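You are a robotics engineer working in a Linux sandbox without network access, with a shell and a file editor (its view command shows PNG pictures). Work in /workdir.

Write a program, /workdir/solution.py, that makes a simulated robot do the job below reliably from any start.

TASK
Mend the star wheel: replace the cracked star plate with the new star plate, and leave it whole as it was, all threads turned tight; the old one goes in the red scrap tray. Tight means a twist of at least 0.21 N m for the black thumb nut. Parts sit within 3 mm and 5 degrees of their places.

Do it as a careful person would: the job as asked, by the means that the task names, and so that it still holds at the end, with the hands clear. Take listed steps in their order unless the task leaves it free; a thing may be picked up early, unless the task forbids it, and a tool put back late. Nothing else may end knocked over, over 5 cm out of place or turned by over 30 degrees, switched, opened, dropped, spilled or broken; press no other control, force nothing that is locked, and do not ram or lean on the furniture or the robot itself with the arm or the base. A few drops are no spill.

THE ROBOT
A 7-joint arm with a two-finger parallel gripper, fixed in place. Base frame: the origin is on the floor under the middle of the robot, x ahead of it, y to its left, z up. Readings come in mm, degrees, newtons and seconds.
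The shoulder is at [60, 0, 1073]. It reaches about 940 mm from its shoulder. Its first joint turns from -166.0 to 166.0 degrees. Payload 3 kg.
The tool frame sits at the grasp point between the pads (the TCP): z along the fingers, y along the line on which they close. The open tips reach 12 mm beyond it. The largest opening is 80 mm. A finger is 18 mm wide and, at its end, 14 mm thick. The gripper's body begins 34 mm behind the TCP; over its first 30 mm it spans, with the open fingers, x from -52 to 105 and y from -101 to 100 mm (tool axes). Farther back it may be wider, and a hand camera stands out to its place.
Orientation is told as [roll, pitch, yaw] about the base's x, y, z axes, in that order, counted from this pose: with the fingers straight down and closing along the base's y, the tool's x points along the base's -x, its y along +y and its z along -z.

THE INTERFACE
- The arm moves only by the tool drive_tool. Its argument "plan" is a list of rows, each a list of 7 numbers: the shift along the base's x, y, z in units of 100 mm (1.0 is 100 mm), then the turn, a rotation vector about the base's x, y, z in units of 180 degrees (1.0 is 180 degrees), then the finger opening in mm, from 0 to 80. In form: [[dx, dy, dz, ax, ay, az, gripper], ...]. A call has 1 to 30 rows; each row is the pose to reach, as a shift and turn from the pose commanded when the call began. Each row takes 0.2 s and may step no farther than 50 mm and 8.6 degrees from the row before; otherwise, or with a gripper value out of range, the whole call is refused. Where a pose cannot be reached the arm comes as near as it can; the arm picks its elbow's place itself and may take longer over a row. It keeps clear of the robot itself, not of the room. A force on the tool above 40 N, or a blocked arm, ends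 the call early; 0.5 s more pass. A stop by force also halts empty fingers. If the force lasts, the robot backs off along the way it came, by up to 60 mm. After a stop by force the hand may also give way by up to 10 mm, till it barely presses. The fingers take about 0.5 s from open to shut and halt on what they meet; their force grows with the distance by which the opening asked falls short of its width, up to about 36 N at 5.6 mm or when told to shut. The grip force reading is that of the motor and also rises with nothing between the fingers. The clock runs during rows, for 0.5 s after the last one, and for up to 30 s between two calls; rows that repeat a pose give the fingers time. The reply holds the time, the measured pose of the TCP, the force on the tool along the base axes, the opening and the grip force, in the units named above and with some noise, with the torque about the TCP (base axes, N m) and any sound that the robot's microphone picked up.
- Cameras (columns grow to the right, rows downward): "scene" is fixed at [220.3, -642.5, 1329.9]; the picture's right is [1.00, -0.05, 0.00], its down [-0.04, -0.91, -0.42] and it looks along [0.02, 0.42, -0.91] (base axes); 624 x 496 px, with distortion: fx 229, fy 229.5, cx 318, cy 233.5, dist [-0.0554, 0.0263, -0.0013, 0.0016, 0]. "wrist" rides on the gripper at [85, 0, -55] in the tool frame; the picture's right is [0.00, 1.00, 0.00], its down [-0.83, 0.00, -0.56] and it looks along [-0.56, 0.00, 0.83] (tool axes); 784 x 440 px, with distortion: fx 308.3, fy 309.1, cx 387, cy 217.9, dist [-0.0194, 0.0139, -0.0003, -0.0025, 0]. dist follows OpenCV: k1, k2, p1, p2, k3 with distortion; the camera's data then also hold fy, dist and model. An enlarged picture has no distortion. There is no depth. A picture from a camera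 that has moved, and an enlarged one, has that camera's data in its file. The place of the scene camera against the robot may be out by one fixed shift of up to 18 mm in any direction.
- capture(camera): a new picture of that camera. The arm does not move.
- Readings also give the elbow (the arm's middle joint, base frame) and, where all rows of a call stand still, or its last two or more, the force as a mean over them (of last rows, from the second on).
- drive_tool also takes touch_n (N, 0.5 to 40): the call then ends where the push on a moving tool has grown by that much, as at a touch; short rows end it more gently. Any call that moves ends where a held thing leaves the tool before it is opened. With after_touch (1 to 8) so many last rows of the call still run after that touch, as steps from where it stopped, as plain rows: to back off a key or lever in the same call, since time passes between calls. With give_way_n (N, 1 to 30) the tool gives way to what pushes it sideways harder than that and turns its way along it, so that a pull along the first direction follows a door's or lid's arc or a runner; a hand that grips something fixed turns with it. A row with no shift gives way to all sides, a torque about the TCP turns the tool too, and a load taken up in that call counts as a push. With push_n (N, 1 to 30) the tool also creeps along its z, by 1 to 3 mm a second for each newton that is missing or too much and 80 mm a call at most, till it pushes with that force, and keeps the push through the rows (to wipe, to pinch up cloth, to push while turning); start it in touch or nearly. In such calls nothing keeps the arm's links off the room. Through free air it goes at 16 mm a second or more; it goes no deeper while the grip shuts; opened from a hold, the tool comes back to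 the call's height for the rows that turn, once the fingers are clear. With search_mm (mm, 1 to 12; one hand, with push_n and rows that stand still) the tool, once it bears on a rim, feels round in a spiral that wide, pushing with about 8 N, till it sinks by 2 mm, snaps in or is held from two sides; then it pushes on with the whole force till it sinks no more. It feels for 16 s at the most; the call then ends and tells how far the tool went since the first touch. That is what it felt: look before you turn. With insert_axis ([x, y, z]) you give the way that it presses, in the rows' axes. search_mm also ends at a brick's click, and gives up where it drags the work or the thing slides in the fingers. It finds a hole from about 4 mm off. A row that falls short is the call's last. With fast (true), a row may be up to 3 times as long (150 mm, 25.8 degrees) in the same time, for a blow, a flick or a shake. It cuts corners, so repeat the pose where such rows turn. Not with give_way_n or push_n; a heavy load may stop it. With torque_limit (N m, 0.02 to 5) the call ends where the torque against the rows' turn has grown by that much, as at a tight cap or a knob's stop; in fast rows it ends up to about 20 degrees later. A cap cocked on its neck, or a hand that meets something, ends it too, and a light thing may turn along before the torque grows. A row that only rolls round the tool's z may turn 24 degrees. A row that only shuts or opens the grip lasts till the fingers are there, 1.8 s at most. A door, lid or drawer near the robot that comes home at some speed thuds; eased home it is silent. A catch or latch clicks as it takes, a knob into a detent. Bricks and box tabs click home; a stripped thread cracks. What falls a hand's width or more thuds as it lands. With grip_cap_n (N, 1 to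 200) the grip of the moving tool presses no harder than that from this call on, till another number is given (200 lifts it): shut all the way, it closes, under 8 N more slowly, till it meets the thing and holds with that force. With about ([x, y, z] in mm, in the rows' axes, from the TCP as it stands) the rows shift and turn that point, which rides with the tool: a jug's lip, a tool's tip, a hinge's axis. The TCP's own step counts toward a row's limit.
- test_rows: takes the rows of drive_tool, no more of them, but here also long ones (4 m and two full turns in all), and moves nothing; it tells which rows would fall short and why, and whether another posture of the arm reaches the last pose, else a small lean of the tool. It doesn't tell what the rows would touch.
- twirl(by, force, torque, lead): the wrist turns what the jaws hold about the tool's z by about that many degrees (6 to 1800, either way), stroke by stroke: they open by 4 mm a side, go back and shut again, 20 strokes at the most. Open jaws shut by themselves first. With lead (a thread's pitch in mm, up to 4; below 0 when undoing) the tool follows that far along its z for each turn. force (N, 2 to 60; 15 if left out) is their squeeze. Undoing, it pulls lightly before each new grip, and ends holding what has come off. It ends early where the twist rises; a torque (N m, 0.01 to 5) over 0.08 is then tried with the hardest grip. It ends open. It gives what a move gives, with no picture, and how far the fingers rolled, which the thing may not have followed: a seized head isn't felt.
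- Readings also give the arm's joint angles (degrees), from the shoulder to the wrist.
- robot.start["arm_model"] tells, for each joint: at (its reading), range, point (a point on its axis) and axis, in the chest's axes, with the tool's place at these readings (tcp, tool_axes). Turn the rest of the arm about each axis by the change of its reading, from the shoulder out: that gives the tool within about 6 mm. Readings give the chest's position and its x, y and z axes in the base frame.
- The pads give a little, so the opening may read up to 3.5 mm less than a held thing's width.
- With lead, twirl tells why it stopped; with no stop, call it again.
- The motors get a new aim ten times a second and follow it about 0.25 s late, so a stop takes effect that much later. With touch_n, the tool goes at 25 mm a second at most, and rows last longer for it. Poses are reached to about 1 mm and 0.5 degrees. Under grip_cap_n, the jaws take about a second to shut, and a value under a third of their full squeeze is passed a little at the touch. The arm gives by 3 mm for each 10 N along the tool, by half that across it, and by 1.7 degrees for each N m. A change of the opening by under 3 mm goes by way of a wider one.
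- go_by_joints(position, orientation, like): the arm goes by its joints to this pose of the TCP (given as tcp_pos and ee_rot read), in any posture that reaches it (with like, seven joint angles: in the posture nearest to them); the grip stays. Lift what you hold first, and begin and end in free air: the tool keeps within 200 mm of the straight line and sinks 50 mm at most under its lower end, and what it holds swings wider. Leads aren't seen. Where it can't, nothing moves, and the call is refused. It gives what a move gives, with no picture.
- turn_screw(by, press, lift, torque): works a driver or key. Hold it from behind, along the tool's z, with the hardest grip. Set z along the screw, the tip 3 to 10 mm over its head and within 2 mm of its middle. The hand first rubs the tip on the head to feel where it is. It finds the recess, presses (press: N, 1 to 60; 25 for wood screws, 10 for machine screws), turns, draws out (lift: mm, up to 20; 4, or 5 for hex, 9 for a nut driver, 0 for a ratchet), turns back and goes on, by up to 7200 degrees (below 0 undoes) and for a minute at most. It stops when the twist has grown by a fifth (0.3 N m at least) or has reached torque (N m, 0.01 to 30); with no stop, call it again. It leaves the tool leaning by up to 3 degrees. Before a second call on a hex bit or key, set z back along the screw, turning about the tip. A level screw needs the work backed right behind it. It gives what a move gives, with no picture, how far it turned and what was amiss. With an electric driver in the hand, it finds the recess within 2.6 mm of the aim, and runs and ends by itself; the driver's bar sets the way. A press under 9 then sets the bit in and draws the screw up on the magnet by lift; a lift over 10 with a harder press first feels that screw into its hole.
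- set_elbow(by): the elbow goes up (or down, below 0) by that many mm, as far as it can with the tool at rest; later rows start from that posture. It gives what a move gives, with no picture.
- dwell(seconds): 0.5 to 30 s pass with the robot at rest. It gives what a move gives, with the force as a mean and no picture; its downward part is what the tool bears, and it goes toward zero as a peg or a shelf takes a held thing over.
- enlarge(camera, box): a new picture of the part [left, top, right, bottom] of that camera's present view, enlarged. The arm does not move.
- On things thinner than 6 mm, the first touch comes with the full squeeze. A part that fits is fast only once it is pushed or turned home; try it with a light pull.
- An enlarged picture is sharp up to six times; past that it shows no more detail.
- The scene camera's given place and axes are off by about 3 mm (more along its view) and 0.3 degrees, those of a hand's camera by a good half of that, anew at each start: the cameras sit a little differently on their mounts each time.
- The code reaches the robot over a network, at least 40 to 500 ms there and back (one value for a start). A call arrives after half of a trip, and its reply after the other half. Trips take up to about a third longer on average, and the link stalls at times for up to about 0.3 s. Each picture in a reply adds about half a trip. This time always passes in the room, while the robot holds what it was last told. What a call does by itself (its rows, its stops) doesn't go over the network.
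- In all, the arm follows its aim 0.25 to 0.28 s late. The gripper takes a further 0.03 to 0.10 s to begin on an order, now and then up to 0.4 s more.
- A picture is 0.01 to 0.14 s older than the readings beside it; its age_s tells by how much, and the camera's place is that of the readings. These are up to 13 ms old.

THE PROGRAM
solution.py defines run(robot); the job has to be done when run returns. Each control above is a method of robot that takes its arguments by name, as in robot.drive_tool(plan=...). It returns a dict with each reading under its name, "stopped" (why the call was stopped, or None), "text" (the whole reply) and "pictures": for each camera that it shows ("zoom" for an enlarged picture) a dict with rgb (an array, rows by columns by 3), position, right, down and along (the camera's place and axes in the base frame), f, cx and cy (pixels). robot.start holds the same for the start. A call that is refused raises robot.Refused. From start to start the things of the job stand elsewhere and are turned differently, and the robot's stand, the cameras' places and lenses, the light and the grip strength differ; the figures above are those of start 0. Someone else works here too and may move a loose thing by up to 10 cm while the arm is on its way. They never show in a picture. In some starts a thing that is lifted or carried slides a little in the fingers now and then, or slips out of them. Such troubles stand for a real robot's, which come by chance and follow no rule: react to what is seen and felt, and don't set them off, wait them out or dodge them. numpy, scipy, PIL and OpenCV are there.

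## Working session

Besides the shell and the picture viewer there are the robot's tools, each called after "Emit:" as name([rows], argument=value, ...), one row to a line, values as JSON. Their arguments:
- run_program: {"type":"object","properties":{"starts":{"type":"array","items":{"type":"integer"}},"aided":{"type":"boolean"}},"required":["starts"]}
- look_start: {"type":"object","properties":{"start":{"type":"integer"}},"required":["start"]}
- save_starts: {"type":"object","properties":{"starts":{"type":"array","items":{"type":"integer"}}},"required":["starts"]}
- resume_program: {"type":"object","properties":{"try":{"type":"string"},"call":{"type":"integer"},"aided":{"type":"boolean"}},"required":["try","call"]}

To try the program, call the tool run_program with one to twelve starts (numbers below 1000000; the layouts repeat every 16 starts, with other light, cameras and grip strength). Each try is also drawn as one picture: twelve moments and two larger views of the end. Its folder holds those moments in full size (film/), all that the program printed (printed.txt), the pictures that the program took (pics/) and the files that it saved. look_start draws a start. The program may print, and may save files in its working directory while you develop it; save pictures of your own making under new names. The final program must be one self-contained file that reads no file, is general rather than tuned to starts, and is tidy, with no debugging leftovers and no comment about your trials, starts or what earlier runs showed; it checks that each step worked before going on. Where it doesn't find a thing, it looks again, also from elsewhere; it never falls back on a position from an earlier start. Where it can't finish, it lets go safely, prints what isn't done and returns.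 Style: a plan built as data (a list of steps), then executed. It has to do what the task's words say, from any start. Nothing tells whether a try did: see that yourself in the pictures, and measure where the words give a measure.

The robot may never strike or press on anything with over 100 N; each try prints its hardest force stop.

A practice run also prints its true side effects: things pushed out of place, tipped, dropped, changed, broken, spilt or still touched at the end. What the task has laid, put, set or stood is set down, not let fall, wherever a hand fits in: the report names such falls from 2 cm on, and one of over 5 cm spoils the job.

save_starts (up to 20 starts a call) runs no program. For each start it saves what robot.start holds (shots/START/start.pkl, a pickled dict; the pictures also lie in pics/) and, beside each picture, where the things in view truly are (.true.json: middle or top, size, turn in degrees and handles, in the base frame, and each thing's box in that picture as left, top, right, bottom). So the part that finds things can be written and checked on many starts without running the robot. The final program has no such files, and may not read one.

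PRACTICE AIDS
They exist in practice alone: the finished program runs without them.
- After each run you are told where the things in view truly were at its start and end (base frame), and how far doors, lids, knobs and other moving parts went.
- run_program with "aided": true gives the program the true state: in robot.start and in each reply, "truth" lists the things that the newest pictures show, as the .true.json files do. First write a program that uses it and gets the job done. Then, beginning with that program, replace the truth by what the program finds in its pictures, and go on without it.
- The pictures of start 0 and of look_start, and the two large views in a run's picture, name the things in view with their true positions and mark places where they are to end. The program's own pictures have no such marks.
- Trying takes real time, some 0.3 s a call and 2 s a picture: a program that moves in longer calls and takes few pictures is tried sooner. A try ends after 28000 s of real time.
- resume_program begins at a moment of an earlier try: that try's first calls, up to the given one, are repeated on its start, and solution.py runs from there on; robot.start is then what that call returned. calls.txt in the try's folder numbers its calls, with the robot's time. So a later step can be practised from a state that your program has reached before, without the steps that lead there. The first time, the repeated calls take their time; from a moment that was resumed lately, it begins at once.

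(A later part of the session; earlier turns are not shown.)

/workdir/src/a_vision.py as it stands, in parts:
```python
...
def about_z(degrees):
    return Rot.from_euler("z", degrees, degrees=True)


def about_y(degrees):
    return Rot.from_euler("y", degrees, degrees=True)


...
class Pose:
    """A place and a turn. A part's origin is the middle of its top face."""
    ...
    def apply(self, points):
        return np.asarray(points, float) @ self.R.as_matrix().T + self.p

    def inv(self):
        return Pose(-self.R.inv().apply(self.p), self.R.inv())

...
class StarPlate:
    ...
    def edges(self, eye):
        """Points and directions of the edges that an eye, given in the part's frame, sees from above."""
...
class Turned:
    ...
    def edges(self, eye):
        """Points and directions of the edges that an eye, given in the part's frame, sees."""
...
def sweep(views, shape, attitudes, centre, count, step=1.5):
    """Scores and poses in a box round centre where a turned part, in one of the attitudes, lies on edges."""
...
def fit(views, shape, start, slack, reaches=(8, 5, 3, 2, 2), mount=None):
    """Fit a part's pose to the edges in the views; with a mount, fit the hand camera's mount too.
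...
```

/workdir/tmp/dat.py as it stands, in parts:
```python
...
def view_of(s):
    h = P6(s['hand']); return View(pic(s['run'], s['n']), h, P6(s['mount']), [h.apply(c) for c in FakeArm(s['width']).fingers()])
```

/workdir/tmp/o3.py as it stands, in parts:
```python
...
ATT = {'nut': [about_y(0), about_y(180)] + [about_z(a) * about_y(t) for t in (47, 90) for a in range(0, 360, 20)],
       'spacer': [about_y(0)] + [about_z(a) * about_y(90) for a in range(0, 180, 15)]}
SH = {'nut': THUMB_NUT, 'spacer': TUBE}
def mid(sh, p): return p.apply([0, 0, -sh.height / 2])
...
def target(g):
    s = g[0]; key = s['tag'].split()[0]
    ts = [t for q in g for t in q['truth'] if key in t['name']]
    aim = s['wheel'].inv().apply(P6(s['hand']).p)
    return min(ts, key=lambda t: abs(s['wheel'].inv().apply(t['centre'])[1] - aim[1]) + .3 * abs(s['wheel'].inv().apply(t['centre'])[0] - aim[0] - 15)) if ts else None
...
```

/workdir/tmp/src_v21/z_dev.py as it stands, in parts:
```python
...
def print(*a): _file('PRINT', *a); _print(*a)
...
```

```bash
cd /workdir && sed -n 1,420p src/c_job.py
```

```text
# ---------------------------------------------------------------- the parts

PITCH = 1.25          # of the studs' thread
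STUD_TIPS = 9.0       # heights over the white plate's top face, when it is in its place
BENCH = -96.0
TRAVEL = 70.0
OVERVIEW = 190.0
TIGHT = 0.32          # N m; the task asks for 0.21 at least
TRIES = 6

# Points on what is fixed of the wheel: the tips of the studs and the rims of the flange and of the foot.
FIXTURE = np.vstack([centre + radius * heading(np.arange(0, 360, 10)) for centre, radius in
                     [*[(stud + STUD_TIPS * UP, 4) for stud in STUDS], (-60 * UP, 50), (-84 * UP, 85)]])


def is_dark(face, ground):
    return face.sum() < 0.6 * ground.sum()


def is_green(face, ground):
    return face[1] > max(face[0], face[2], 1.15 * (face[0] + face[2]) / 2)


def is_pale(face, ground):
    return not is_dark(face, ground) and not is_green(face, ground) and face.max() < 1.7 * face.min()


@dataclass(frozen=True, eq=False)
class Kind:
    shape: object
    height: float     # from its foot to its top face
    coloured: object  # tells from the colours of its face and of the ground round it whether it can be this
    share: float      # of its edges that a close picture has to show
    room: float       # radius of bare bench that it needs
    grips: tuple      # poses of the hand in the part's frame
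    opening: float    # of the fingers, to reach over it
    width: float      # that the fingers read when they hold it

    @property
    def is_plate(self):
        return self.shape.period is not None


def round_grips(depth):
    return tuple(level(-depth * UP, yaw) for yaw in range(0, 360, 30))


def tooth_grips(radius):
    """Across the neck of a tooth between two studs, with the finger tips just short of the lower face."""
    return tuple(level(radius * heading(a) + 2.5 * UP, a + 180) for a in (60, 180, 300))


NUT = Kind(THUMB_NUT, 16, is_dark, 0.47, 30, round_grips(1.5), 44, 27)
SPACER = Kind(TUBE, 40, is_pale, 0.55, 30, round_grips(7), 36, 17.6)
WHITE = Kind(WHITE_PLATE, 10, is_pale, 0.62, 100, tooth_grips(67.5), 57, 44)
GREEN = Kind(GREEN_PLATE, 10, is_green, 0.62, 100, tooth_grips(67), 46, 34)


@dataclass(eq=False)
class Part:
    kind: Kind
    seat: Pose            # its place in the wheel, in the wheel's frame
    pose: Pose = None     # where it was last seen or put
    berth: object = None  # the spot that is kept for its foot while it is off the wheel


def bill_of_parts():
    parts = {"white plate": Part(WHITE, Pose()), "cracked plate": Part(GREEN, Pose(-50 * UP)),
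             "new plate": Part(GREEN, Pose(-50 * UP))}
    for number, stud in enumerate(STUDS, 1):
        parts[f"nut {number}"] = Part(NUT, Pose(stud + 16 * UP))
        parts[f"spacer {number}"] = Part(SPACER, Pose(stud - 10 * UP))
    return parts


def looks_like(view, kind, pose):
    """Whether that pose is fairly in view and has the part's colour."""
    shape = kind.shape
    ring = (shape.radius * 1.2 + 10) * heading(np.arange(0, 360, 10)) - kind.height * UP
    return (view.shows(view.project(pose.apply(shape.points))).mean() > 0.4
            and kind.coloured(view.colour(pose.apply(shape.face)), view.colour(pose.apply(ring))))


def recognise(view, kind, guess):
    """The share of the part's edges that lie on edges near guess (0 if the colour is wrong), and its pose."""
    guesses = [guess, guess * level((0, 0, 0), 60)] if kind.is_plate else [guess]
    slack = [5, 5, 8, 5, 5, 3] if kind.is_plate else [4, 4, 0, 0, 0, 0]
    fits = [fit([view], kind.shape, start, slack, (6, 4, 3, 2, 2)) for start in guesses]
    pose, share, _ = max(fits, key=lambda found: found[1])
    return share * looks_like(view, kind, pose), pose


def wheel_in(view, centre, reach, heights, step):
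    """Poses that the view offers for the whole wheel: a white plate with three dark nuts on it."""
    for z in heights:
        for _, guess in match(view, WHITE_PLATE, Pose(at_height(centre, z)), reach, step, 2):
            pose, share, _ = fit([view], WHITE_PLATE, guess, [15, 15, 30, 0, 0, 5], (4, 3, 2, 2, 2))
            turns = [pose, pose * level((0, 0, 0), 60)]
            face = view.colour(pose.apply(WHITE_PLATE.face))
            nuts = [np.max([view.colour(p.apply(THUMB_NUT.face + stud + 16 * UP)) for stud in STUDS], 0) for p in turns]
            darker = int(np.argmin(np.sum(nuts, 1)))
            if share > 0.55 and is_pale(face, face) and is_dark(nuts[darker], face):
                yield turns[darker]


def tray_in(view, centre, step=3.0):
    """The pose of the tray's rim (None without a large red patch), and the share of the tray that is in view.

    A spot counts as tray if the picture is red there both at the rim's height and at the floor's.
    """
    grid = centre + square_grid(400, step)
    pixels = view.project(np.stack([grid, grid - (TRAY_HEIGHT - TRAY_FLOOR) * UP]))
    colour, shown = view.sample(pixels), view.shows(pixels).all(0)
    red = shown & (colour[..., 0] > 1.4 * colour[..., 1:].max(-1)).all(0)
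    votes, cells = (2 * red - shown).astype(np.float32), square_grid(1.45 * TRAY_HALF, step)

    def covered(points, pose):
        return np.abs(pose.inv().apply(points)[..., :2]).max(-1) < TRAY_HALF

    yaws = np.arange(0, 90, 2.0)
    scores = np.array([cv2.filter2D(votes, -1, covered(cells, level((0, 0, 0), yaw)).astype(np.float32),
                                    borderType=cv2.BORDER_CONSTANT) for yaw in yaws])
    turn, row, column = np.unravel_index(scores.argmax(), scores.shape)
    pose = level(grid[row, column], yaws[turn])
    inside = covered(grid, pose)
    return (pose if red[inside].mean() > 0.25 else None), shown[inside].mean()


def bare_bench(view, centre, step=4.0):
    """A grid round centre at the bench's height, and how far each cell is from anything but bare bench."""
    grid = centre + square_grid(380, step)
    pixels = view.project(grid)
    shown = view.shows(pixels)
    image = cv2.GaussianBlur(np.log(view.sample(pixels) + 12), (0, 0), 0.8)
    slope = np.hypot(cv2.Sobel(image, cv2.CV_32F, 1, 0), cv2.Sobel(image, cv2.CV_32F, 0, 1)).max(2) / 8
    hue = image - image.mean(2, keepdims=True)
    near = shown & (np.abs(apart(grid, centre) - 140) < 20)
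    plain = shown & (slope < 0.035) & (np.abs(hue - np.median(hue[near], 0)).max(2) < 0.06)
    count, patches = cv2.connectedComponents(plain.astype(np.uint8), connectivity=4)
    bench = patches == 1 + np.bincount(patches[near], minlength=count + 1)[1:].argmax()
    return grid, step * cv2.distanceTransform(np.pad(bench, 1).astype(np.uint8), cv2.DIST_L2, 5)[1:-1, 1:-1]


# ---------------------------------------------------------------- the job

class Job:
    def __init__(self, robot):
        self.robot = robot
        self.arm = Arm(robot)
        self.parts = bill_of_parts()
        self.wheel = None     # the white plate's seat, with x along the stud that points away from the robot
        self.tray = None      # the middle of its rim
        self.held = None      # the part in the fingers
        self.in_hand = None   # its pose in the hand's frame
        self.missed = []      # poses of the hand that have given no hold since the last one

    def height(self, over_wheel):
        return self.wheel.p[2] + over_wheel

    def travel(self, hand):
        self.arm.travel(hand, self.height(TRAVEL))

    def within_reach(self, p):
        out = at_height(p - self.arm.shoulder, 0)
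        return p + out * (np.clip(np.linalg.norm(out), 340, 765) / np.linalg.norm(out) - 1)

    # ------------------------------------------------------------ finding things

    def look(self, at, over_wheel=TRAVEL):
        """A picture with that point well in view."""
        z = self.height(over_wheel)
        back = 0.47 * (z + self.arm.mount.p[2] - at[2]) + self.arm.mount.p[0]
        self.travel(level(self.within_reach(at_height(at, z) - back * heading(self.wheel.yaw)), self.wheel.yaw))
        return self.view()

    def view(self):
        if self.held is None:
            return self.arm.view()
        rim = self.held.kind.shape.radius * heading(np.arange(0, 360, 20))
        return self.arm.view(hidden=[self.in_hand.apply(np.vstack([rim, rim - self.held.kind.height * UP]))])

    def sightings_of_wheel(self):
        """Rough poses of the wheel, from both cameras, first as the arm stands and then with it swung aside."""
        arm = self.arm
        heights = sorted(range(580, 1100, 30), key=lambda z: abs(z - 820))
        for turn in (0, -35, 35, -70, 70):
            arm.travel(Pose(arm.shoulder, about_z(turn)) * Pose(-arm.shoulder) * arm.home, arm.home.p[2])
            for view in (View(self.robot.capture(camera="scene")["pictures"]["scene"]), arm.view()):
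                yield from wheel_in(view, arm.shoulder + [250, 0, 0], 850, heights, 5.0)

    def places(self, last):
        """Spots that cover the bench, beginning where a thing was last."""
        spots = [self.wheel.apply([u, v, BENCH]) for u in (20, -150) for v in range(-420, 421, 210)]
        centre = at_height((last or self.wheel).p, self.height(BENCH))
        return [centre] + sorted(spots, key=lambda spot: apart(spot, centre))

    @staticmethod
    def planes(kind, place, leaning):
        """The planes that a part's top face may lie in, over that place on the bench."""
        if not kind.is_plate:
            return [Pose(place + kind.height * UP)]
        return [Pose(place + z * UP, Rot.from_rotvec(tilt * heading(way), degrees=True))
                for tilt in ((0, 15, 30, 45) if leaning else (0,))
                for way in np.linspace(0, 360, tilt // 3 + 1, endpoint=False)
                for z in range(kind.height - 2 * tilt, 125 + 2 * tilt, 20)]

    def taken(self, part, pose):
        """Whether another part is known to be there."""
        return any(other is not part and other.pose and abs(other.pose.p[2] - pose.p[2]) < 30
                   and apart(other.pose.p, pose.p) < (part.kind.shape.radius if other.kind is part.kind else 9)
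                   for other in self.parts.values())

    @staticmethod
    def confirm(view, part, guess):
        """The part's pose, if the view shows it close to guess."""
        share, pose = recognise(view, part.kind, guess)
        return pose if share > part.kind.share else None

    def candidates(self, view, part, planes, reach):
        """Poses in or near those planes where the view seems to show the part, the best first."""
        kind, found = part.kind, []
        step, count = (5.0, 2) if kind.is_plate else (2.0, 12)
        matches = [item for plane in planes for item in match(view, kind.shape, plane, reach, step, count)]
        guesses = (guess for _, guess in sorted(matches, key=lambda item: -item[0]) if looks_like(view, kind, guess))
        for share, pose in sorted((recognise(view, kind, g) for g in islice(guesses, 30)), key=lambda item: -item[0]):
            if share > kind.share - 0.08 and not self.taken(part, pose) and all(apart(pose.p, f.p) > 10 for f in found):
                found.append(pose)
        return found[:3]

    def spot(self, part, guess):
        """Look closely at guess. Tells whether the part is about there, and notes its pose."""
        view = self.look(guess.p)
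        pose = self.confirm(view, part, guess)
        if pose is None:
            pose = next((self.confirm(view, part, near) for near in self.candidates(view, part, [guess], 40)), None)
        part.pose = pose or part.pose
        return pose is not None

    def find(self, part):
        """Look where the part should be, then round there, then over the whole bench; a plate may be leaning."""
        if part.pose and self.spot(part, part.pose):
            return
        places = self.places(part.pose)
        looks = [(place, 330, False) for place in places] + [(place, 170, True) for place in places]
        if part.pose:
            looks.insert(0, (places[0], 200, True))
        for place, reach, leaning in looks:
            view = self.look(place, OVERVIEW)
            for guess in self.candidates(view, part, self.planes(part.kind, place, leaning), reach):
                if self.spot(part, guess):
                    return
        raise Trouble("it is nowhere to be seen")

    def check(self, part, place, tolerance):
        """See that the part has stayed in that place."""
        if (not self.spot(part, part.pose) or part.pose.tilt > 3
                or np.linalg.norm(part.pose.p - place.p) > tolerance):
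            raise Trouble("it is not where it was put")

    def choose_berth(self, part, seen):
        """Keep a bare spot of the bench for the part, close to the wheel and on the robot's side of it."""
        grid, free = seen
        for other in self.parts.values():
            if other is not part and other.berth is not None:
                free = np.minimum(free, apart(grid, other.berth) - other.kind.room)
        out = apart(grid, self.arm.shoulder)
        from_wheel = apart(grid, self.wheel.p)
        cost = from_wheel + 20 * np.maximum(0, part.kind.room + 8 - free)
        usable = (out > 330) & (out < 730) & (from_wheel > 150) & (self.wheel.inv().apply(grid)[..., 0] < -60)
        cost[~usable | (free < part.kind.room - 10)] = np.inf
        if not np.isfinite(cost.min()):
            raise Trouble("the bench has no room for it")
        part.berth = grid[np.unravel_index(cost.argmin(), cost.shape)]

    def plan_berth(self, part):
        """Look over the bench for a spot for the part; the white plate has first choice."""
        view = self.look(self.wheel.apply([-110, 0, BENCH]), OVERVIEW)
        seen = bare_bench(view, at_height(self.wheel.p, self.height(BENCH)))
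        white = self.parts["white plate"]
        if white.berth is None and part is not white:
            self.choose_berth(white, seen)
        self.choose_berth(part, seen)

    # ------------------------------------------------------------ handling things

    def is_on_studs(self, part):
        off = self.wheel.inv().apply(part.pose.p) - part.seat.p
        return apart(off, 0) < 8 and off[2] > -5

    def clearance(self, hand, part):
        """How far the open hand in that pose stays from the things round the part."""
        things = [other.pose.apply(points) for other in self.parts.values() if other is not part and other.pose
                  for points in (other.kind.shape.points, other.kind.shape.face)]
        x, y, z = hand.inv().apply(np.vstack([*things, self.tray.apply(TRAY_RIM), self.wheel.apply(FIXTURE)])).T
        fingers = np.max([abs(x) - 9, abs(abs(y) - part.kind.opening / 2 - 7) - 7, 4 * (-12 - z)], 0)
        body = np.max([abs(x) - 35, abs(y) - 102, 34 - z], 0)
        camera = np.max([abs(x + 70) - 35, abs(y) - 25, 34 - z], 0)
        corners = hand.apply([(x, side * y, 34) for x, y in ((35, 102), (-35, 102), (-105, 25)) for side in (-1, 1)])
        return min(fingers.min(), body.min(), camera.min(), corners[:, 2].min() - self.height(BENCH))

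    def awkwardness(self, hand, part):
        """Low for a pose of the hand that is clear of things, in easy reach, and faces away from the robot."""
        out = apart(hand.p, self.arm.shoulder)
        missed = sum(apart(hand.p, m.p) < 5 and abs(wrap(hand.yaw - m.yaw)) < 15 for m in self.missed)
        return (abs(wrap(hand.yaw - self.wheel.yaw)) + 30 * max(0, 8 - self.clearance(hand, part))
                + 10 * max(0, out - 770, 320 - out) + 150 * missed)

    def best_grip(self, part):
        """A plate's teeth in line with the studs are a last resort: held by one, it can't go down the studs."""
        options = [(part.pose * grip, 0) for grip in part.kind.grips]
        if part.kind.is_plate:
            options += [(part.pose * level((0, 0, 0), 60) * grip, 200) for grip in part.kind.grips]
        return min(options, key=lambda option: self.awkwardness(option[0], part) + option[1])[0]

    def hand_for(self, place, turn):
        """The hand's pose that brings the held part to that place, turned by any multiple of turn."""
        hands = [place * level((0, 0, 0), yaw) * self.in_hand.inv() for yaw in range(0, 360, turn)]
        return min(hands, key=lambda hand: self.awkwardness(hand, self.held))

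    def reach_over(self, part):
        """Bring the open fingers round the part."""
        arm, kind = self.arm, part.kind
        self.find(part)
        if not kind.is_plate:
            axis = self.wheel.apply(part.seat.p) if self.is_on_studs(part) else part.pose.p
            part.pose = level(at_height(axis, part.pose.p[2]), self.wheel.yaw)
        hand = self.best_grip(part)
        self.missed.append(hand)
        arm.opening = float(kind.opening)
        self.travel(hand.backed(40))
        seen = self.confirm(self.view(), part, part.pose)
        if seen is None or apart(seen.p, part.pose.p) > 6:
            raise Trouble("it is no longer there")
        arm.settle(hand.backed(18))
        arm.feel(hand, 2.5)
        if not arm.is_at(hand, 3.5, 4):
            raise Trouble("the fingers did not get round it")

    def take_hold(self, part):
        arm = self.arm
        if abs(arm.width - part.kind.width) > 3.5:
            raise Trouble(f"the fingers shut to {arm.width:.1f} mm")
        arm.least_width = part.kind.width - 6
        self.held, self.in_hand, self.missed = part, arm.pose.inv() * part.pose, []
        if not part.kind.is_plate:
            self.in_hand = Pose(self.in_hand.p * [1, 0, 1])

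    def unscrew(self, nut):
        for _ in range(5):
            self.arm.twirl(-1800, force=30, torque=1.0)
            if self.arm.opening == 0:
                nut.pose = self.arm.pose.raised(1.5)
                return
        raise Trouble("it does not come off")

    def pick(self, part):
        """Take the part and lift it clear; near the studs it is felt up till it is over their tips."""
        arm, kind = self.arm, part.kind
        self.reach_over(part)
        if kind is NUT and self.is_on_studs(part):
            self.unscrew(part)
        else:
            arm.grip(0, give_way_n=3.0)
        self.take_hold(part)
        near_studs = apart(part.pose.p, self.wheel.p) < kind.shape.radius + 45
        lift = self.height(STUD_TIPS) + kind.height - part.pose.p[2] if near_studs else 0
        if not arm.feel(arm.pose.raised(max(lift, 0) + 12), 4, touch=10):
            raise Trouble("it catches on something")
        arm.rise(self.height(TRAVEL))
        self.regard()

    def regard(self):
        """See how the held part sits in the fingers; it may have slid."""
        view, kind = self.arm.view(hand=Pose()), self.held.kind
        slack = [3, 2, 3, 2, 8, 3] if kind.is_plate else [2, 0.5, 2, 0, 0, 0]

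        def fitted(slide, lean):
            start = Pose(slide * UP, about_y(lean)) * self.in_hand
            pose, share, _ = fit([view], kind.shape, start, slack, (5, 3, 2, 2))
            return share - (0 if kind.is_plate else 0.015 * abs(lean)), pose

        share, pose = fitted(0, 0)
        if share < 0.7:
            leans = range(-12, 41, 4) if kind.is_plate else range(-24, 25, 8)
            share, pose = max((fitted(slide, lean) for slide in range(-10, 7, 2) for lean in leans),
                              key=lambda found: found[0])
        if share < kind.share - 0.1:
            raise Trouble("it sits oddly in the fingers")
        self.in_hand = pose

    def carry(self, place, turn):
        """Bring the held part high over the place."""
        hand = self.hand_for(place, turn)
        self.travel(hand.raised(self.height(TRAVEL) - hand.p[2]))
        self.regard()

    def touch_down(self, hand):
        """Lower the held part till it rests, which should be with the hand in that pose."""
        arm = self.arm
        for _ in range(3):
            if arm.pose.p[2] > hand.p[2] + 6 and not arm.feel(hand.raised(5), 3, touch=6):
                continue
            if arm.feel(hand.raised(-5), 0.8, touch=3):
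                raise Trouble("nothing bears it where it should rest")
            if arm.pose.p[2] < hand.p[2] + 2:
                return
        if arm.pose.p[2] > hand.p[2] + 3:
            raise Trouble(f"it rests {arm.pose.p[2] - hand.p[2]:.1f} mm too high")

    def let_go(self, opening):
        arm = self.arm
        if self.held:
            self.held.pose, self.held = arm.pose * self.in_hand, None
        arm.grip(opening)
        arm.feel(arm.pose.backed(25), 5, touch=10)
        arm.rise(self.height(TRAVEL))

    def set_down(self, place):
```

```bash
cd /workdir && sed -n 420,900p src/c_job.py
```

```text
    def set_down(self, place):
        """Lower the held part from high over the place, and leave it there."""
        part = self.held
        self.travel(self.hand_for(place, 30).raised(40))
        self.regard()
        hand = self.hand_for(place, 30)
        self.arm.settle(hand.raised(15))
        self.touch_down(hand)
        self.let_go(part.kind.opening)
        part.pose = level(at_height(part.pose.p, place.p[2]), part.pose.yaw)
        self.check(part, place, 12)

    def park(self, part):
        """Set the held part down at its berth. A berth that it can't be lowered onto is given up."""
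        if part.berth is None:
            self.plan_berth(part)
        place = level(part.berth + part.kind.height * UP, self.wheel.yaw)
        self.carry(place, 30)
        try:
            self.set_down(place)
        except Trouble:
            if self.held and self.arm.holding:
                part.berth = None
            raise

    def put_in_tray(self, part):
        for _ in range(3):
            place = level(self.tray.p + (TRAY_FLOOR + part.kind.height - TRAY_HEIGHT) * UP, self.wheel.yaw)
            self.carry(place, 30)
            seen, _ = tray_in(self.view(), self.tray.p)
            if seen is None:
                break
            if apart(seen.p, self.tray.p) < 8:
                return self.set_down(place)
            self.tray = seen
        raise Trouble("the tray is no longer there")

    def put_on_studs(self, part):
        """Thread the held part onto the studs, feeling round if it meets their tips, and lower it to its seat."""
        arm, kind = self.arm, part.kind
        seat, turn = self.wheel * part.seat, kind.shape.period or 30
        slide = self.height(STUD_TIPS) + kind.height - seat.p[2]
        if self.clearance(self.hand_for(seat, turn), part) < -2:
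            raise Trouble("this grip leaves the hand no room at the wheel")
        self.carry(seat, turn)
        for offset in [np.zeros(3), *1.3 * heading(np.arange(0, 360, 60)), *2.6 * heading(np.arange(0, 360, 30))]:
            aim = Pose(seat.p + offset, seat.R)
            arm.settle(self.hand_for(aim, turn).raised(slide + 8))
            self.regard()
            hand = self.hand_for(aim, turn)
            arm.settle(hand.raised(slide + 3))
            if arm.feel(hand.raised(slide - 6), 1.0, touch=4):
                break
        else:
            raise Trouble("it does not go onto the studs")
        self.touch_down(Pose(at_height(arm.pose.p, hand.p[2]), arm.pose.R))
        self.let_go(kind.opening)
        part.pose = seat
        self.check(part, seat, 3)
        part.pose = seat

    def start_thread(self, nut):
        """Stand the held nut on its stud."""
        seat = self.wheel * nut.seat
        slide = self.height(STUD_TIPS) + NUT.height - seat.p[2]
        self.carry(seat, 30)
        self.arm.settle(self.hand_for(seat, 30).raised(slide + 8))
        self.regard()
        if self.in_hand.tilt > 3:
            raise Trouble("it sits askew in the fingers")
        hand = self.hand_for(seat, 30)
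        self.arm.settle(hand.raised(slide + 3))
        self.touch_down(hand.raised(slide - 2))

    def run_down(self, nut):
        """Twirl the nut between the fingers down its stud till the twist rises."""
        arm = self.arm
        self.held, nut.pose = None, self.wheel * nut.seat
        for _ in range(4):
            arm.twirl(1800, force=20, torque=TIGHT)
            if arm.stopped:
                break
        is_tight = "twist" in arm.stopped
        self.let_go(NUT.opening)
        if not is_tight:
            raise Trouble("it does not run down")
        self.check(nut, self.wheel * nut.seat, 2.2)

    def recover(self):
        """Get the hand clear, with its part if it still holds it."""
        arm = self.arm
        if self.held and arm.holding:
            arm.feel(arm.pose.raised(max(0.0, self.height(TRAVEL) - arm.pose.p[2])), 4, touch=15)
        else:
            self.let_go(max(arm.width + 8, 44))

    def give_up(self):
        """Set down what the hand holds, right below, and get clear."""
        arm = self.arm
        with suppress(Trouble, self.robot.Refused):
            if self.held and arm.holding:
                arm.feel(Pose(at_height(arm.pose.p, self.height(BENCH)), arm.pose.R), 3, touch=4)
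        with suppress(Trouble, self.robot.Refused):
            if self.wheel:
                self.let_go(max(arm.width + 12, 44))

    # ------------------------------------------------------------ the steps

    def survey(self):
        """Find the wheel, and measure it and the hand camera's mount from several sides."""
        arm = self.arm
        for rough in self.sightings_of_wheel():
            outward = bearing(rough.p - arm.shoulder)
            self.wheel = level(rough.p, outward)
            view = self.look(rough.p, OVERVIEW)
            close = next(wheel_in(view, rough.p, 100, rough.p[2] + np.array([0, 20, -20, 40, -40]), 3.0), None)
            if close:
                break
        else:
            raise Trouble("the wheel is nowhere to be seen")
        self.wheel = level(close.p, outward + wrap(close.yaw - outward, 120))
        views = [view]
        for place, yaw, pitch in CALIBRATION:
            self.travel(self.wheel * Pose(place, about_z(yaw) * about_y(pitch)))
            views.append(arm.view())
        mount = arm.mount
        for reaches in ((12, 8, 5, 3), (3, 2, 2)):
            self.wheel, share, mount = fit(views, WHITE_PLATE, self.wheel, [5, 5, 5, 0, 0, 3], reaches, mount)
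        if share < 0.55:
            raise Trouble("the views of the wheel do not agree")
        arm.mount = mount
        for name, part in self.parts.items():
            if name != "new plate":
                part.pose = self.wheel * part.seat

    def locate_tray(self):
        for place in self.places(self.tray):
            for _ in range(3):
                pose, in_view = tray_in(self.look(place, OVERVIEW), place + TRAY_HEIGHT * UP)
                if pose is None:
                    break
                if in_view > 0.9 and apart(pose.p, place) < 100:
                    self.tray = pose
                    return
                place = pose.p - TRAY_HEIGHT * UP
        raise Trouble("the tray is nowhere to be seen")

    def locate(self, name):
        """Find a loose part; the spot where it lies is kept for it."""
        part = self.parts[name]
        self.find(part)
        part.berth = part.pose.p - part.kind.height * UP

    def lay_aside(self, name):
        part = self.parts[name]
        if not self.held:
            if self.is_on_studs(part):
                self.plan_berth(part)
            self.pick(part)
        self.park(part)

    def scrap(self, name):
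        part = self.parts[name]
        self.locate_tray()
        if not self.held:
            self.pick(part)
        self.put_in_tray(part)

    def mount(self, name):
        """Put the part in its place in the wheel. After a failed try it is first set down for a fresh grip."""
        part = self.parts[name]
        if self.held:
            self.park(part)
        self.pick(part)
        if part.kind is NUT:
            self.start_thread(part)
            self.run_down(part)
        else:
            self.put_on_studs(part)

    def tighten(self, name):
        """Turn the nut on in small steps till the wrist reads the twist."""
        arm, nut = self.arm, self.parts[name]
        self.reach_over(nut)
        arm.grip(0)
        for _ in range(25):
            arm.line(arm.pose * level((0, 0, 0), -1.5), 1)
            if arm.torque[2] > TIGHT:
                print(f"{name} is tight: {arm.torque[2]:.2f} N m")
                return self.let_go(NUT.opening)
        self.run_down(nut)
        raise Trouble("it was still loose")

    def stand_clear(self):
        self.look(self.wheel.apply([-60, 0, 0]), OVERVIEW)

    def do(self, step, *names):
        """Carry out a step of the plan, with further tries after a trouble. Tells whether it is done."""
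        for attempt in range(TRIES):
            try:
                if attempt and self.wheel:
                    self.recover()
                step(self, *names)
                return True
            except (Trouble, self.robot.Refused) as trouble:
                print(f"{words(step, *names)}: {trouble}")
        return False


def words(step, *names):
    return " ".join([step.__name__.replace("_", " "), *names])


# Poses of the hand in the wheel's frame (place, yaw, pitch) from which the camera is calibrated.
CALIBRATION = [((0, 0, 110), 180, 0), ((0, 0, 110), 90, 0), ((-40, 0, 135), 0, -25), ((-20, 70, 110), 0, 0),
               ((0, 0, 75), 0, 0)]

NUTS = ["nut 1", "nut 2", "nut 3"]
SPACERS = ["spacer 1", "spacer 2", "spacer 3"]
PLAN = [
    (Job.survey,),
    (Job.locate_tray,),
    (Job.locate, "new plate"),
    *[(Job.lay_aside, name) for name in NUTS + ["white plate"] + SPACERS],
    (Job.scrap, "cracked plate"),
    *[(Job.mount, name) for name in ["new plate"] + SPACERS + ["white plate"] + NUTS],
    *[(Job.tighten, name) for name in NUTS],
    (Job.stand_clear,),
]


def run(robot):
    job = Job(robot)
    for number, step in enumerate(PLAN):
        if not job.do(*step):
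            job.give_up()
            print("Not done:", "; ".join(words(*left) for left in PLAN[number:]))
            return
    print("The wheel is mended.")
```

```bash
cd /workdir && cat tmp/dat.py tmp/o3.py tmp/o6.py; cat tmp/data1.py; cat tmp/fumble.py; cat tmp/edit.py; ls runs | tail -30; nproc
```

```text
exec(open('/workdir/tmp/off.py').read())
def P6(v): return Pose(v[:3], Rot.from_rotvec(v[3:]))
def load_shots(pattern='023_*'):
    out = []
    for d in sorted(glob.glob('/workdir/runs/' + pattern)):
        run = os.path.basename(d); ns = nums(run)
        pos = np.array([json.load(open(f'{d}/pics/{n:03d}_wrist.json'))['position'] for n in ns]); last = -1
        for line in open(d + '/shots.txt'):
            s = json.loads(line); dist = np.linalg.norm(pos - P6(s['hand']).apply([-85, 0, 55]), axis=1); dist[:last + 1] = 1e9
            ok = np.flatnonzero(dist < 6)
            i = ok[0] if len(ok) else dist.argmin()
            pass
            last = i
            s.update(run=run, n=ns[i], wheel=level(s['wheel'][:3], s['wheel'][3])); out.append(s)
    return out
def view_of(s):
    h = P6(s['hand']); return View(pic(s['run'], s['n']), h, P6(s['mount']), [h.apply(c) for c in FakeArm(s['width']).fingers()])
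exec(open('/workdir/tmp/dat.py').read())
import time, pickle
S = load_shots()
ATT = {'nut': [about_y(0), about_y(180)] + [about_z(a) * about_y(t) for t in (47, 90) for a in range(0, 360, 20)],
       'spacer': [about_y(0)] + [about_z(a) * about_y(90) for a in range(0, 180, 15)]}
SH = {'nut': THUMB_NUT, 'spacer': TUBE}
def mid(sh, p): return p.apply([0, 0, -sh.height / 2])
groups = [S[i:i+3] for i in range(len(S) - 2) if [s['k'] for s in S[i:i+3]] == [0, 1, 2]]
def target(g):
    s = g[0]; key = s['tag'].split()[0]
    ts = [t for q in g for t in q['truth'] if key in t['name']]
    aim = s['wheel'].inv().apply(P6(s['hand']).p)
    return min(ts, key=lambda t: abs(s['wheel'].inv().apply(t['centre'])[1] - aim[1]) + .3 * abs(s['wheel'].inv().apply(t['centre'])[0] - aim[0] - 15)) if ts else None
if __name__ == '__main__':
  rng = np.random.default_rng(0)
  for g in groups:
    if 'over' in g[0]['tag']: continue
    t = target(g); key = g[0]['tag'].split()[0]; sh = SH[key]
    if t is None: continue
    views = [view_of(s) for s in g]; t0 = time.time()
    ms = sweep(views, sh, ATT[key], np.array(t['centre']) + rng.uniform(-1, 1, 3) * [20, 20, 12], 12); t1 = time.time()
    res = []
    for sc, p in ms:
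        q, share, _ = fit(views, sh, p, [4, 4, 4, 4, 4, 8], (5, 3, 2, 2))
        res.append((share, sc, q))
    res.sort(key=lambda r: -r[0]); b = res[0]
    o = next((r for r in res if abs(r[2].tilt - b[2].tilt) > 30), None)
    print(g[0]['run'][9:], g[0]['tag'], 'true tilt', t['tilt'], '| best %.2f sc %.2f (top %.2f) tilt %.0f' % (b[0], b[1], ms[0][0], b[2].tilt), 'err', (mid(sh, b[2]) - t['centre']).round(1), '| other', o and '%.2f sc %.2f tilt %.0f' % (o[0], o[1], o[2].tilt), 'time %.2f %.2f' % (t1 - t0, time.time() - t1), '<<<<' if abs(b[2].tilt - t['tilt']) > 15 else '')
__name__ = 'x'
exec(open('/workdir/tmp/o3.py').read())
ATT['spacer'] = [about_y(0)] + [about_z(a) * about_y(90) for a in range(0, 180, 10)]
rng = np.random.default_rng(int(sys.argv[1]))
for g in groups:
    if 'over' in g[0]['tag']: continue
    t = target(g); key = g[0]['tag'].split()[0]; sh = SH[key]
    if t is None: continue
    views = [view_of(s) for s in g]; t0 = time.time()
    ms = sweep(views, sh, ATT[key], np.array(t['centre']) + rng.uniform(-1, 1, 3) * [15, 15, 22], 14); t1 = time.time()
    res = []
    for sc, p in ms:
        q, share, _ = fit(views, sh, p, [2, 2, 2, 0, 0, 5], (3, 2, 2))
        n = sum(len(sh.edges(q.inv().apply(v.pose.p))[0]) for v in views) / 3
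        res.append((share, sc, q, (share - .4) * n))
    res.sort(key=lambda r: -r[3]); b = res[0]
    o = next((r for r in res if abs(r[2].tilt - b[2].tilt) > 30 or np.linalg.norm(mid(sh, r[2]) - mid(sh, b[2])) > 4), None)
    err = mid(sh, b[2]) - t['centre']
    print(g[0]['run'][9:], g[0]['tag'], 'tilt', t['tilt'], '| best %.0f %.2f sc %.2f (top %.2f) tilt %.0f' % (b[3], b[0], b[1], ms[0][0], b[2].tilt), 'err', err.round(1), '| other', o and '%.0f %.2f sc %.2f tilt %.0f' % (o[3], o[0], o[1], o[2].tilt), 'time %.1f %.1f' % (t1 - t0, time.time() - t1), '<<<<' if abs(b[2].tilt - t['tilt']) > 15 or abs(err).max() > 2 else '')


import random as _rnd, json as _json
def shots(j, tag, p, far=True):
    side = j.wheel.R.apply([0, 1, 0])
    for k, (off, h) in enumerate([(0, TRAVEL), (90, TRAVEL), (-90, TRAVEL)] if far else [(110, OVERVIEW), (-110, OVERVIEW), (0, OVERVIEW)]):
        v = j.look(p + off * side, h)
        with open('shots.txt', 'a') as f:
            _print(_json.dumps(dict(tag=tag, k=k, cam=v.pose.p.tolist(), hand=[*v.hand.p, *v.hand.R.as_rotvec()], mount=[*j.arm.mount.p, *j.arm.mount.R.as_rotvec()],
                   wheel=[*j.wheel.p, j.wheel.yaw], width=j.arm.width, truth=_S['truth'])), file=f)
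def fall(j, name):
    rng = _S.setdefault('rng', _rnd.Random(int(abs(j.arm.mount.p[0] * 1e6))))
    part = j.parts[name]; a = j.arm
    n = int(name[-1])
    j.pick(part)
    if part.kind is NUT:
        u, v = [(-160, -20), (-200, -130), (-130, -230)][n - 1]; lean = rng.choice([0, 0, 35, 55]); h = rng.uniform(-20, 70)
    else:
        u, v = [(-215, 20), (-110, -40), (rng.uniform(-50, 10), rng.uniform(-25, 25))][n - 1]; lean = rng.choice([0, 0, 10]); h = 70 if n > 1 else rng.uniform(-10, 70)
    j.travel(Pose(j.wheel.apply([u, v, h + lean]), about_z(j.wheel.yaw + (90 if lean else 0)) * about_y(lean)))
    a.grip(50); j.held = None; part.pose = None
    j.travel(level(a.pose.p + 20 * UP, j.wheel.yaw))
    shots(j, name + ' over', j.wheel.apply([-110, 0, BENCH]), False)
    key = name.split()[0]
    ts = [t for t in _S['truth'] if key in t['name']]
    old = _S.setdefault('old', [])
    ts = [t for t in ts if all(np.linalg.norm(np.subtract(t['centre'], o)) > 5 for o in old) and all(q.pose is None or q.kind is not part.kind or apart(q.pose.p, t['centre']) > 3 for q in j.parts.values())]
    _log('FALL', name, (round(u), round(v), round(h), lean), [(j.wheel.inv().apply(t['centre']).round().tolist(), t['tilt'], t['yaw']) for t in ts])
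    for t in ts[:1]:
        old.append(t['centre']); shots(j, name, np.array(t['centre']))
def palm(j):
    a = j.arm; a.opening = 36.0
    for x, y in [(0, 60), (12, 60), (18, 60), (24, 60), (30, 60), (36, 60), (-18, 60), (-24, 60), (-30, 60), (-36, 60), (18, 0), (24, 0), (30, 0), (0, 0)]:
        p = j.wheel.apply(STUDS[0] + [x * (1 if x > 0 else -1), -y * (1 if x >= 0 else -1), STUD_TIPS])
        hand = level(p, j.wheel.yaw + (0 if x >= 0 else 180))
        j.travel(hand.raised(20)); a.settle(hand.raised(-22 if (x, y) != (0, 0) else 0))
        a.feel(hand.raised(-46), 1.5, touch=3)
        _log('PALM', x, y, round(p[2] - a.pose.p[2], 1), a.stopped[:20], hand.inv().apply(j.wheel.apply(STUDS[0])).round(1))
        a.feel(hand.raised(20), 5, touch=15)
PLAN = PLAN[:3] + [(fall, n) for n in NUTS] + [(Job.lay_aside, "white plate")] + [(fall, n) for n in SPACERS] + [(palm,)]
TRIES = 2


# dev: let plates fall at chosen moments of their carries
import random as _rnd
_follow = Arm.follow
def _follow2(a, poses, **k):
    j = _S['job']
    if j.held and j.held.kind.is_plate and a.least_width > 0 and len(poses) > 3 and not k:
        name = _name(j, j.held) + str(j.parts["new plate"].pose.p[2] > j.height(-60) and j.held.kind is WHITE)
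        rng = _S.setdefault('rng', _rnd.Random(int(abs(a.mount.p[0] * 1e6))))
        if name not in _S and rng.random() < 0.55:
            _S[name] = 1
            n = rng.randrange(1, len(poses) + 1)
            _follow(a, poses[:n])
            _log('FUMBLE', name, _w(a.pose * j.in_hand))
            keep = a.least_width; a.grip(j.held.kind.opening); a.grip(0); a.least_width = keep
            raise Trouble("(dropped on purpose)")
    return _follow(a, poses, **k)
Arm.follow = _follow2
def edit(p,pairs):
    s=open(p).read()
    for a,b in pairs:
        if isinstance(a,tuple):
            assert s.count(a[0])==1,(s.count(a[0]),a[0]); i=s.index(a[0]); j=s.index(a[1],i); s=s[:i]+b+s[j:]
        else:
            assert s.count(a)==1,(s.count(a),a); s=s.replace(a,b)
    open(p,'w').write(s)
019_start12
019_start15
020_start10
020_start11
020_start15
020_start3
020_start4
020_start7
021_start1600
021_start1601
021_start1602
021_start1605
021_start1606
021_start1608
021_start1609
021_start1612
021_start1613
021_start1614
022_start0
022_start1
022_start13
022_start14
023_start0
023_start1
023_start13
023_start14
023_start5
023_start6
023_start8
023_start9
2
```

```bash
cd /workdir && cat tmp/off.py && cat > tmp/o7.py <<'EOF'
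__name__ = 'x'
exec(open('/workdir/tmp/o3.py').read())
ATT['spacer'] = [about_y(0)] + [about_z(a) * about_y(90) for a in range(0, 180, 10)]
rng = np.random.default_rng(int(sys.argv[1]))
JIT = [np.zeros(3)] + [s * 1.5 * e for e in np.eye(3) for s in (-1, 1)]
def merit(views, sh, p, reaches):
    q, share, _ = fit(views, sh, p, [2, 2, 2, 0, 0, 5], reaches)
    n = sum(len(sh.edges(q.inv().apply(v.pose.p))[0]) for v in views) / 3
    return (share - .4) * n, share, q
for g in groups:
    if 'over' in g[0]['tag']: continue
    t = target(g); key = g[0]['tag'].split()[0]; sh = SH[key]
    if t is None: continue
    views = [view_of(s) for s in g]; t0 = time.time()
    ms = sweep(views, sh, ATT[key], np.array(t['centre']) + rng.uniform(-1, 1, 3) * [15, 15, 22], 14); t1 = time.time()
    res = sorted((merit(views, sh, p, (3, 2, 2)) for sc, p in ms), key=lambda r: -r[0])
    first = res[0]
    res += [merit(views, sh, Pose(r[2].p + d, r[2].R), (2, 2)) for r in res[:3] for d in JIT[1:]]
    res.sort(key=lambda r: -r[0]); b = res[0]
    o = next((r for r in res if abs(r[2].tilt - b[2].tilt) > 30 or np.linalg.norm(mid(sh, r[2]) - mid(sh, b[2])) > 4), None)
    err = mid(sh, b[2]) - t['centre']
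    print(g[0]['run'][9:], g[0]['tag'], 'tilt', t['tilt'], '| best %.0f %.2f (first %.2f) tilt %.0f' % (b[0], b[1], first[1], b[2].tilt), 'err', err.round(1), '| other', o and '%.0f %.2f tilt %.0f' % (o[0], o[1], o[2].tilt), 'time %.1f %.1f' % (t1 - t0, time.time() - t1), '<<<<' if abs(b[2].tilt - t['tilt']) > 15 or abs(err).max() > 2 else '')
EOF
python3 tmp/o7.py 0
```

```text
"""offline helpers: load pictures of a run"""
import sys, json, glob, numpy as np, cv2, os
from PIL import Image
src = ''.join(open(f'/workdir/src/{n}.py').read() for n in ('a_vision','b_arm','c_job'))
exec(compile(src, 'src', 'exec'), globals())
np.set_printoptions(suppress=True, linewidth=200)
def pic(run, n, cam='wrist'):
    b = f'/workdir/runs/{run}/pics/{n:03d}_{cam}'
    p = json.load(open(b + '.json')); p['rgb'] = np.array(Image.open(b + '.png').convert('RGB')); return p
def nums(run): return sorted(int(os.path.basename(f).split('_')[0]) for f in glob.glob(f'/workdir/runs/{run}/pics/*_wrist.png'))
class FakeArm(Arm):
    def __init__(s, width): s.width = width
NOM = Pose([-85, 0, 55], View.given_pose(dict(position=[0,0,0], right=[0,1,0], down=[0.8233,0,0.5675], along=[0.5675,0,-0.8233])).R)
class Run:
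    def __init__(s, run, centre, yaw=None):
        s.run = run; s.n = nums(run)
        g = View.given_pose(pic(run, 0))
        s.nominal = Pose(NOM.p, NOM.R)
        s.mount = s.nominal
    def hand(s, n): return View.given_pose(pic(s.run, n)) * s.nominal.inv()
    def view(s, n, width=44, local=False):
        h = Pose() if local else s.hand(n)
        return View(pic(s.run, n), h, s.mount, [h.apply(c) for c in FakeArm(width).fingers()])
    def calibrate(s, wheel, ns):
        views = [s.view(n, 80) for n in ns]
        for reaches in ((12, 8, 5, 3), (3, 2, 2)):
            wheel, share, s.mount = fit(views, WHITE_PLATE, wheel, [5, 5, 5, 0, 0, 3], reaches, s.mount)
        s.wheel = wheel; return share
def draw(view, shape, pose, img=None, colour=(0,255,0), z=4):
    if img is None: img = cv2.resize(view.rgb.astype(np.uint8)[..., ::-1], None, fx=z, fy=z, interpolation=cv2.INTER_CUBIC)
    pts, _ = shape.edges(pose.inv().apply(view.pose.p))
    for u, v in view.project(pose.apply(pts)): cv2.circle(img, (int((u+.5)*z), int((v+.5)*z)), 1, colour, -1)
    return img
def crop(img, view, p, half=70, z=4):
    u, v = view.project(np.array([p]))[0]
    pad = cv2.copyMakeBorder(img, *[half*z*2]*4, cv2.BORDER_CONSTANT)
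    u = int(np.clip(u,-half,img.shape[1]/z+half)*z) + half*z*2; v = int(np.clip(v,-half,img.shape[0]/z+half)*z) + half*z*2
    return pad[v-half*z:v+half*z, u-half*z:u+half*z]
def hs(p): return f"{p.p.round(1)} r{p.R.as_rotvec(degrees=True).round(1)}"
0 nut 1 tilt 0 | best 100 0.98 (first 0.98) tilt 0 err [ 0.1 -0.1 -0.3] | other 64 0.68 tilt 180 time 5.5 0.9 
0 nut 2 tilt 180 | best 107 0.86 (first 0.85) tilt 180 err [-0.1 -0.3  0.6] | other 84 0.88 tilt 0 time 1.1 1.0 
0 nut 3 tilt 180 | best 113 0.89 (first 0.88) tilt 180 err [ 0.2 -0.1  0.2] | other 83 0.88 tilt 0 time 2.4 0.9 
0 spacer 1 tilt 90 | best 69 0.81 (first 0.81) tilt 90 err [-0.5 -0.  -0.3] | other 32 0.58 tilt 90 time 0.3 0.7 
0 spacer 2 tilt 90 | best 66 0.78 (first 0.77) tilt 90 err [-0.5  0.5  1.2] | other 45 0.66 tilt 90 time 0.5 0.8 
0 spacer 3 tilt 90 | best 92 0.89 (first 0.88) tilt 90 err [0.2 0.  0.1] | other 22 0.52 tilt 90 time 0.4 0.8 
1 nut 1 tilt 90 | best 77 0.76 (first 0.75) tilt 90 err [ 0.3 -0.2 -1. ] | other 36 0.56 tilt 90 time 5.3 1.0 
1 nut 2 tilt 180 | best 109 0.87 (first 0.87) tilt 180 err [0.2 0.1 0.3] | other 83 0.88 tilt 0 time 1.9 1.3 
1 nut 3 tilt 180 | best 105 0.85 (first 0.85) tilt 180 err [ 0.2  0.3 -0.4] | other 79 0.85 tilt 0 time 6.4 1.3 
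1 spacer 1 tilt 0 | best 89 0.87 (first 0.87) tilt 0 err [ 0.1  0.1 -0.7] | other 1 0.41 tilt 90 time 0.3 0.6 
1 spacer 2 tilt 0 | best 97 0.91 (first 0.90) tilt 0 err [-0.5  0.4 -0.5] | other 45 0.66 tilt 90 time 0.7 0.9 
1 spacer 3 tilt 0 | best 83 0.84 (first 0.83) tilt 0 err [-0.6  0.1 -0.6] | other 15 0.48 tilt 0 time 0.3 0.7 
13 nut 1 tilt 0 | best 101 0.98 (first 0.98) tilt 0 err [ 0.2  0.2 -0.8] | other 57 0.67 tilt 47 time 1.8 0.9 
13 nut 2 tilt 180 | best 123 0.93 (first 0.93) tilt 180 err [-0.5 -0.1  0.3] | other 86 0.89 tilt 0 time 1.0 0.9 
13 nut 3 tilt 180 | best 129 0.95 (first 0.95) tilt 180 err [-0.1 -0.3  0.7] | other 83 0.88 tilt 0 time 0.6 0.9 
13 spacer 1 tilt 90 | best 62 0.77 (first 0.61) tilt 90 err [ 0.5  0.6 -0.7] | other 22 0.53 tilt 90 time 0.3 0.8 
13 spacer 2 tilt 90 | best 69 0.81 (first 0.81) tilt 90 err [ 0.4 -0.1 -0.3] | other 36 0.61 tilt 90 time 0.4 0.9 
13 spacer 3 tilt 90 | best 87 0.88 (first 0.82) tilt 90 err [ 0.4  0.2 -1.4] | other 41 0.63 tilt 90 time 0.5 0.8 
14 nut 1 tilt 0 | best 101 0.98 (first 0.97) tilt 0 err [ 0.   0.1 -0.2] | other 67 0.69 tilt 180 time 2.8 2.4 
14 nut 2 tilt 180 | best 114 0.89 (first 0.88) tilt 180 err [0.2 0.3 0.4] | other 84 0.88 tilt 0 time 5.0 1.2 
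14 nut 3 tilt 180 | best 126 0.94 (first 0.94) tilt 180 err [0.3 0.3 0.3] | other 84 0.89 tilt 0 time 7.5 1.2 
14 spacer 1 tilt 90 | best 72 0.82 (first 0.81) tilt 90 err [-0.1  0.4  0.2] | other 41 0.64 tilt 90 time 0.3 1.0 
14 spacer 2 tilt 0 | best 94 0.89 (first 0.89) tilt 0 err [ 0.3 -0.1 -0.1] | other 20 0.51 tilt 90 time 1.8 1.1 
14 spacer 3 tilt 91 | best 78 0.84 (first 0.82) tilt 90 err [-0.3 -0.4 -0.1] | other 30 0.57 tilt 90 time 1.0 0.9 
5 nut 1 tilt 0 | best 97 0.96 (first 0.95) tilt 0 err [ 0.3  0.3 -0.6] | other 34 0.59 tilt 47 time 1.2 0.8 
5 nut 2 tilt 0 | best 101 0.98 (first 0.98) tilt 0 err [-0.5 -0.3 -0.6] | other 44 0.65 tilt 47 time 0.7 0.8 
5 nut 3 tilt 180 | best 118 0.91 (first 0.90) tilt 180 err [ 0.4 -0.3  0.5] | other 85 0.89 tilt 0 time 1.2 0.9 
5 spacer 1 tilt 90 | best 69 0.80 (first 0.79) tilt 90 err [-0.  -0.5 -0.1] | other 41 0.64 tilt 90 time 0.3 0.7 
5 spacer 2 tilt 90 | best 64 0.78 (first 0.59) tilt 90 err [ 0.4  0.4 -0.6] | other 37 0.61 tilt 90 time 0.5 0.7 
5 spacer 3 tilt 90 | best 84 0.89 (first 0.89) tilt 90 err [ 0.2  0.4 -0.8] | other 65 0.81 tilt 90 time 0.4 0.8 
6 nut 1 tilt 0 | best 65 0.78 (first 0.77) tilt 0 err [ 0.4 -0.2 -0.2] | other 44 0.65 tilt 47 time 1.3 0.8 
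6 nut 2 tilt 180 | best 94 0.80 (first 0.80) tilt 180 err [-0.1  0.2  0.5] | other 68 0.79 tilt 0 time 0.9 0.9 
6 nut 3 tilt 90 | best 93 0.82 (first 0.78) tilt 90 err [0.3 0.1 0.4] | other 51 0.65 tilt 90 time 1.4 0.8 
6 spacer 1 tilt 0 | best 78 0.81 (first 0.77) tilt 0 err [-0.  -0.2  1. ] | other 29 0.55 tilt 0 time 0.3 0.8 
6 spacer 2 tilt 0 | best 72 0.78 (first 0.75) tilt 0 err [-0.  -0.   0.9] | other 32 0.57 tilt 90 time 0.3 0.8 
6 spacer 3 tilt 0 | best 31 0.56 (first 0.56) tilt 0 err [-0.6 -0.5 -5.3] | other -14 0.33 tilt 90 time 0.3 0.7 <<<<
8 nut 1 tilt 180 | best 109 0.87 (first 0.86) tilt 180 err [ 0.4 -0.1  0.8] | other 67 0.79 tilt 0 time 0.9 0.9 
8 nut 2 tilt 0 | best 73 0.82 (first 0.80) tilt 0 err [-0.7 -0.5  0.7] | other 54 0.63 tilt 180 time 1.0 0.9 
8 nut 3 tilt 180 | best 109 0.87 (first 0.85) tilt 180 err [-0.3 -0.2  1.5] | other 70 0.80 tilt 0 time 1.0 0.9 
8 spacer 1 tilt 90 | best 67 0.79 (first 0.79) tilt 90 err [ 0.1 -0.3  0.3] | other 13 0.48 tilt 90 time 0.5 0.8 
8 spacer 2 tilt 0 | best 99 0.92 (first 0.85) tilt 0 err [-0.  -0.4  0.6] | other 7 0.44 tilt 90 time 0.3 0.7 
8 spacer 3 tilt 90 | best 41 0.62 (first 0.60) tilt 90 err [-2.5  0.6  5. ] | other 32 0.57 tilt 90 time 0.3 0.7 <<<<
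9 nut 1 tilt 0 | best 102 0.98 (first 0.98) tilt 0 err [-0.7 -0.3  0.4] | other 67 0.69 tilt 180 time 1.0 0.7 
9 nut 2 tilt 0 | best 103 0.99 (first 0.98) tilt 0 err [ 0.5  0.1 -0.2] | other 65 0.68 tilt 180 time 1.1 0.8 
```

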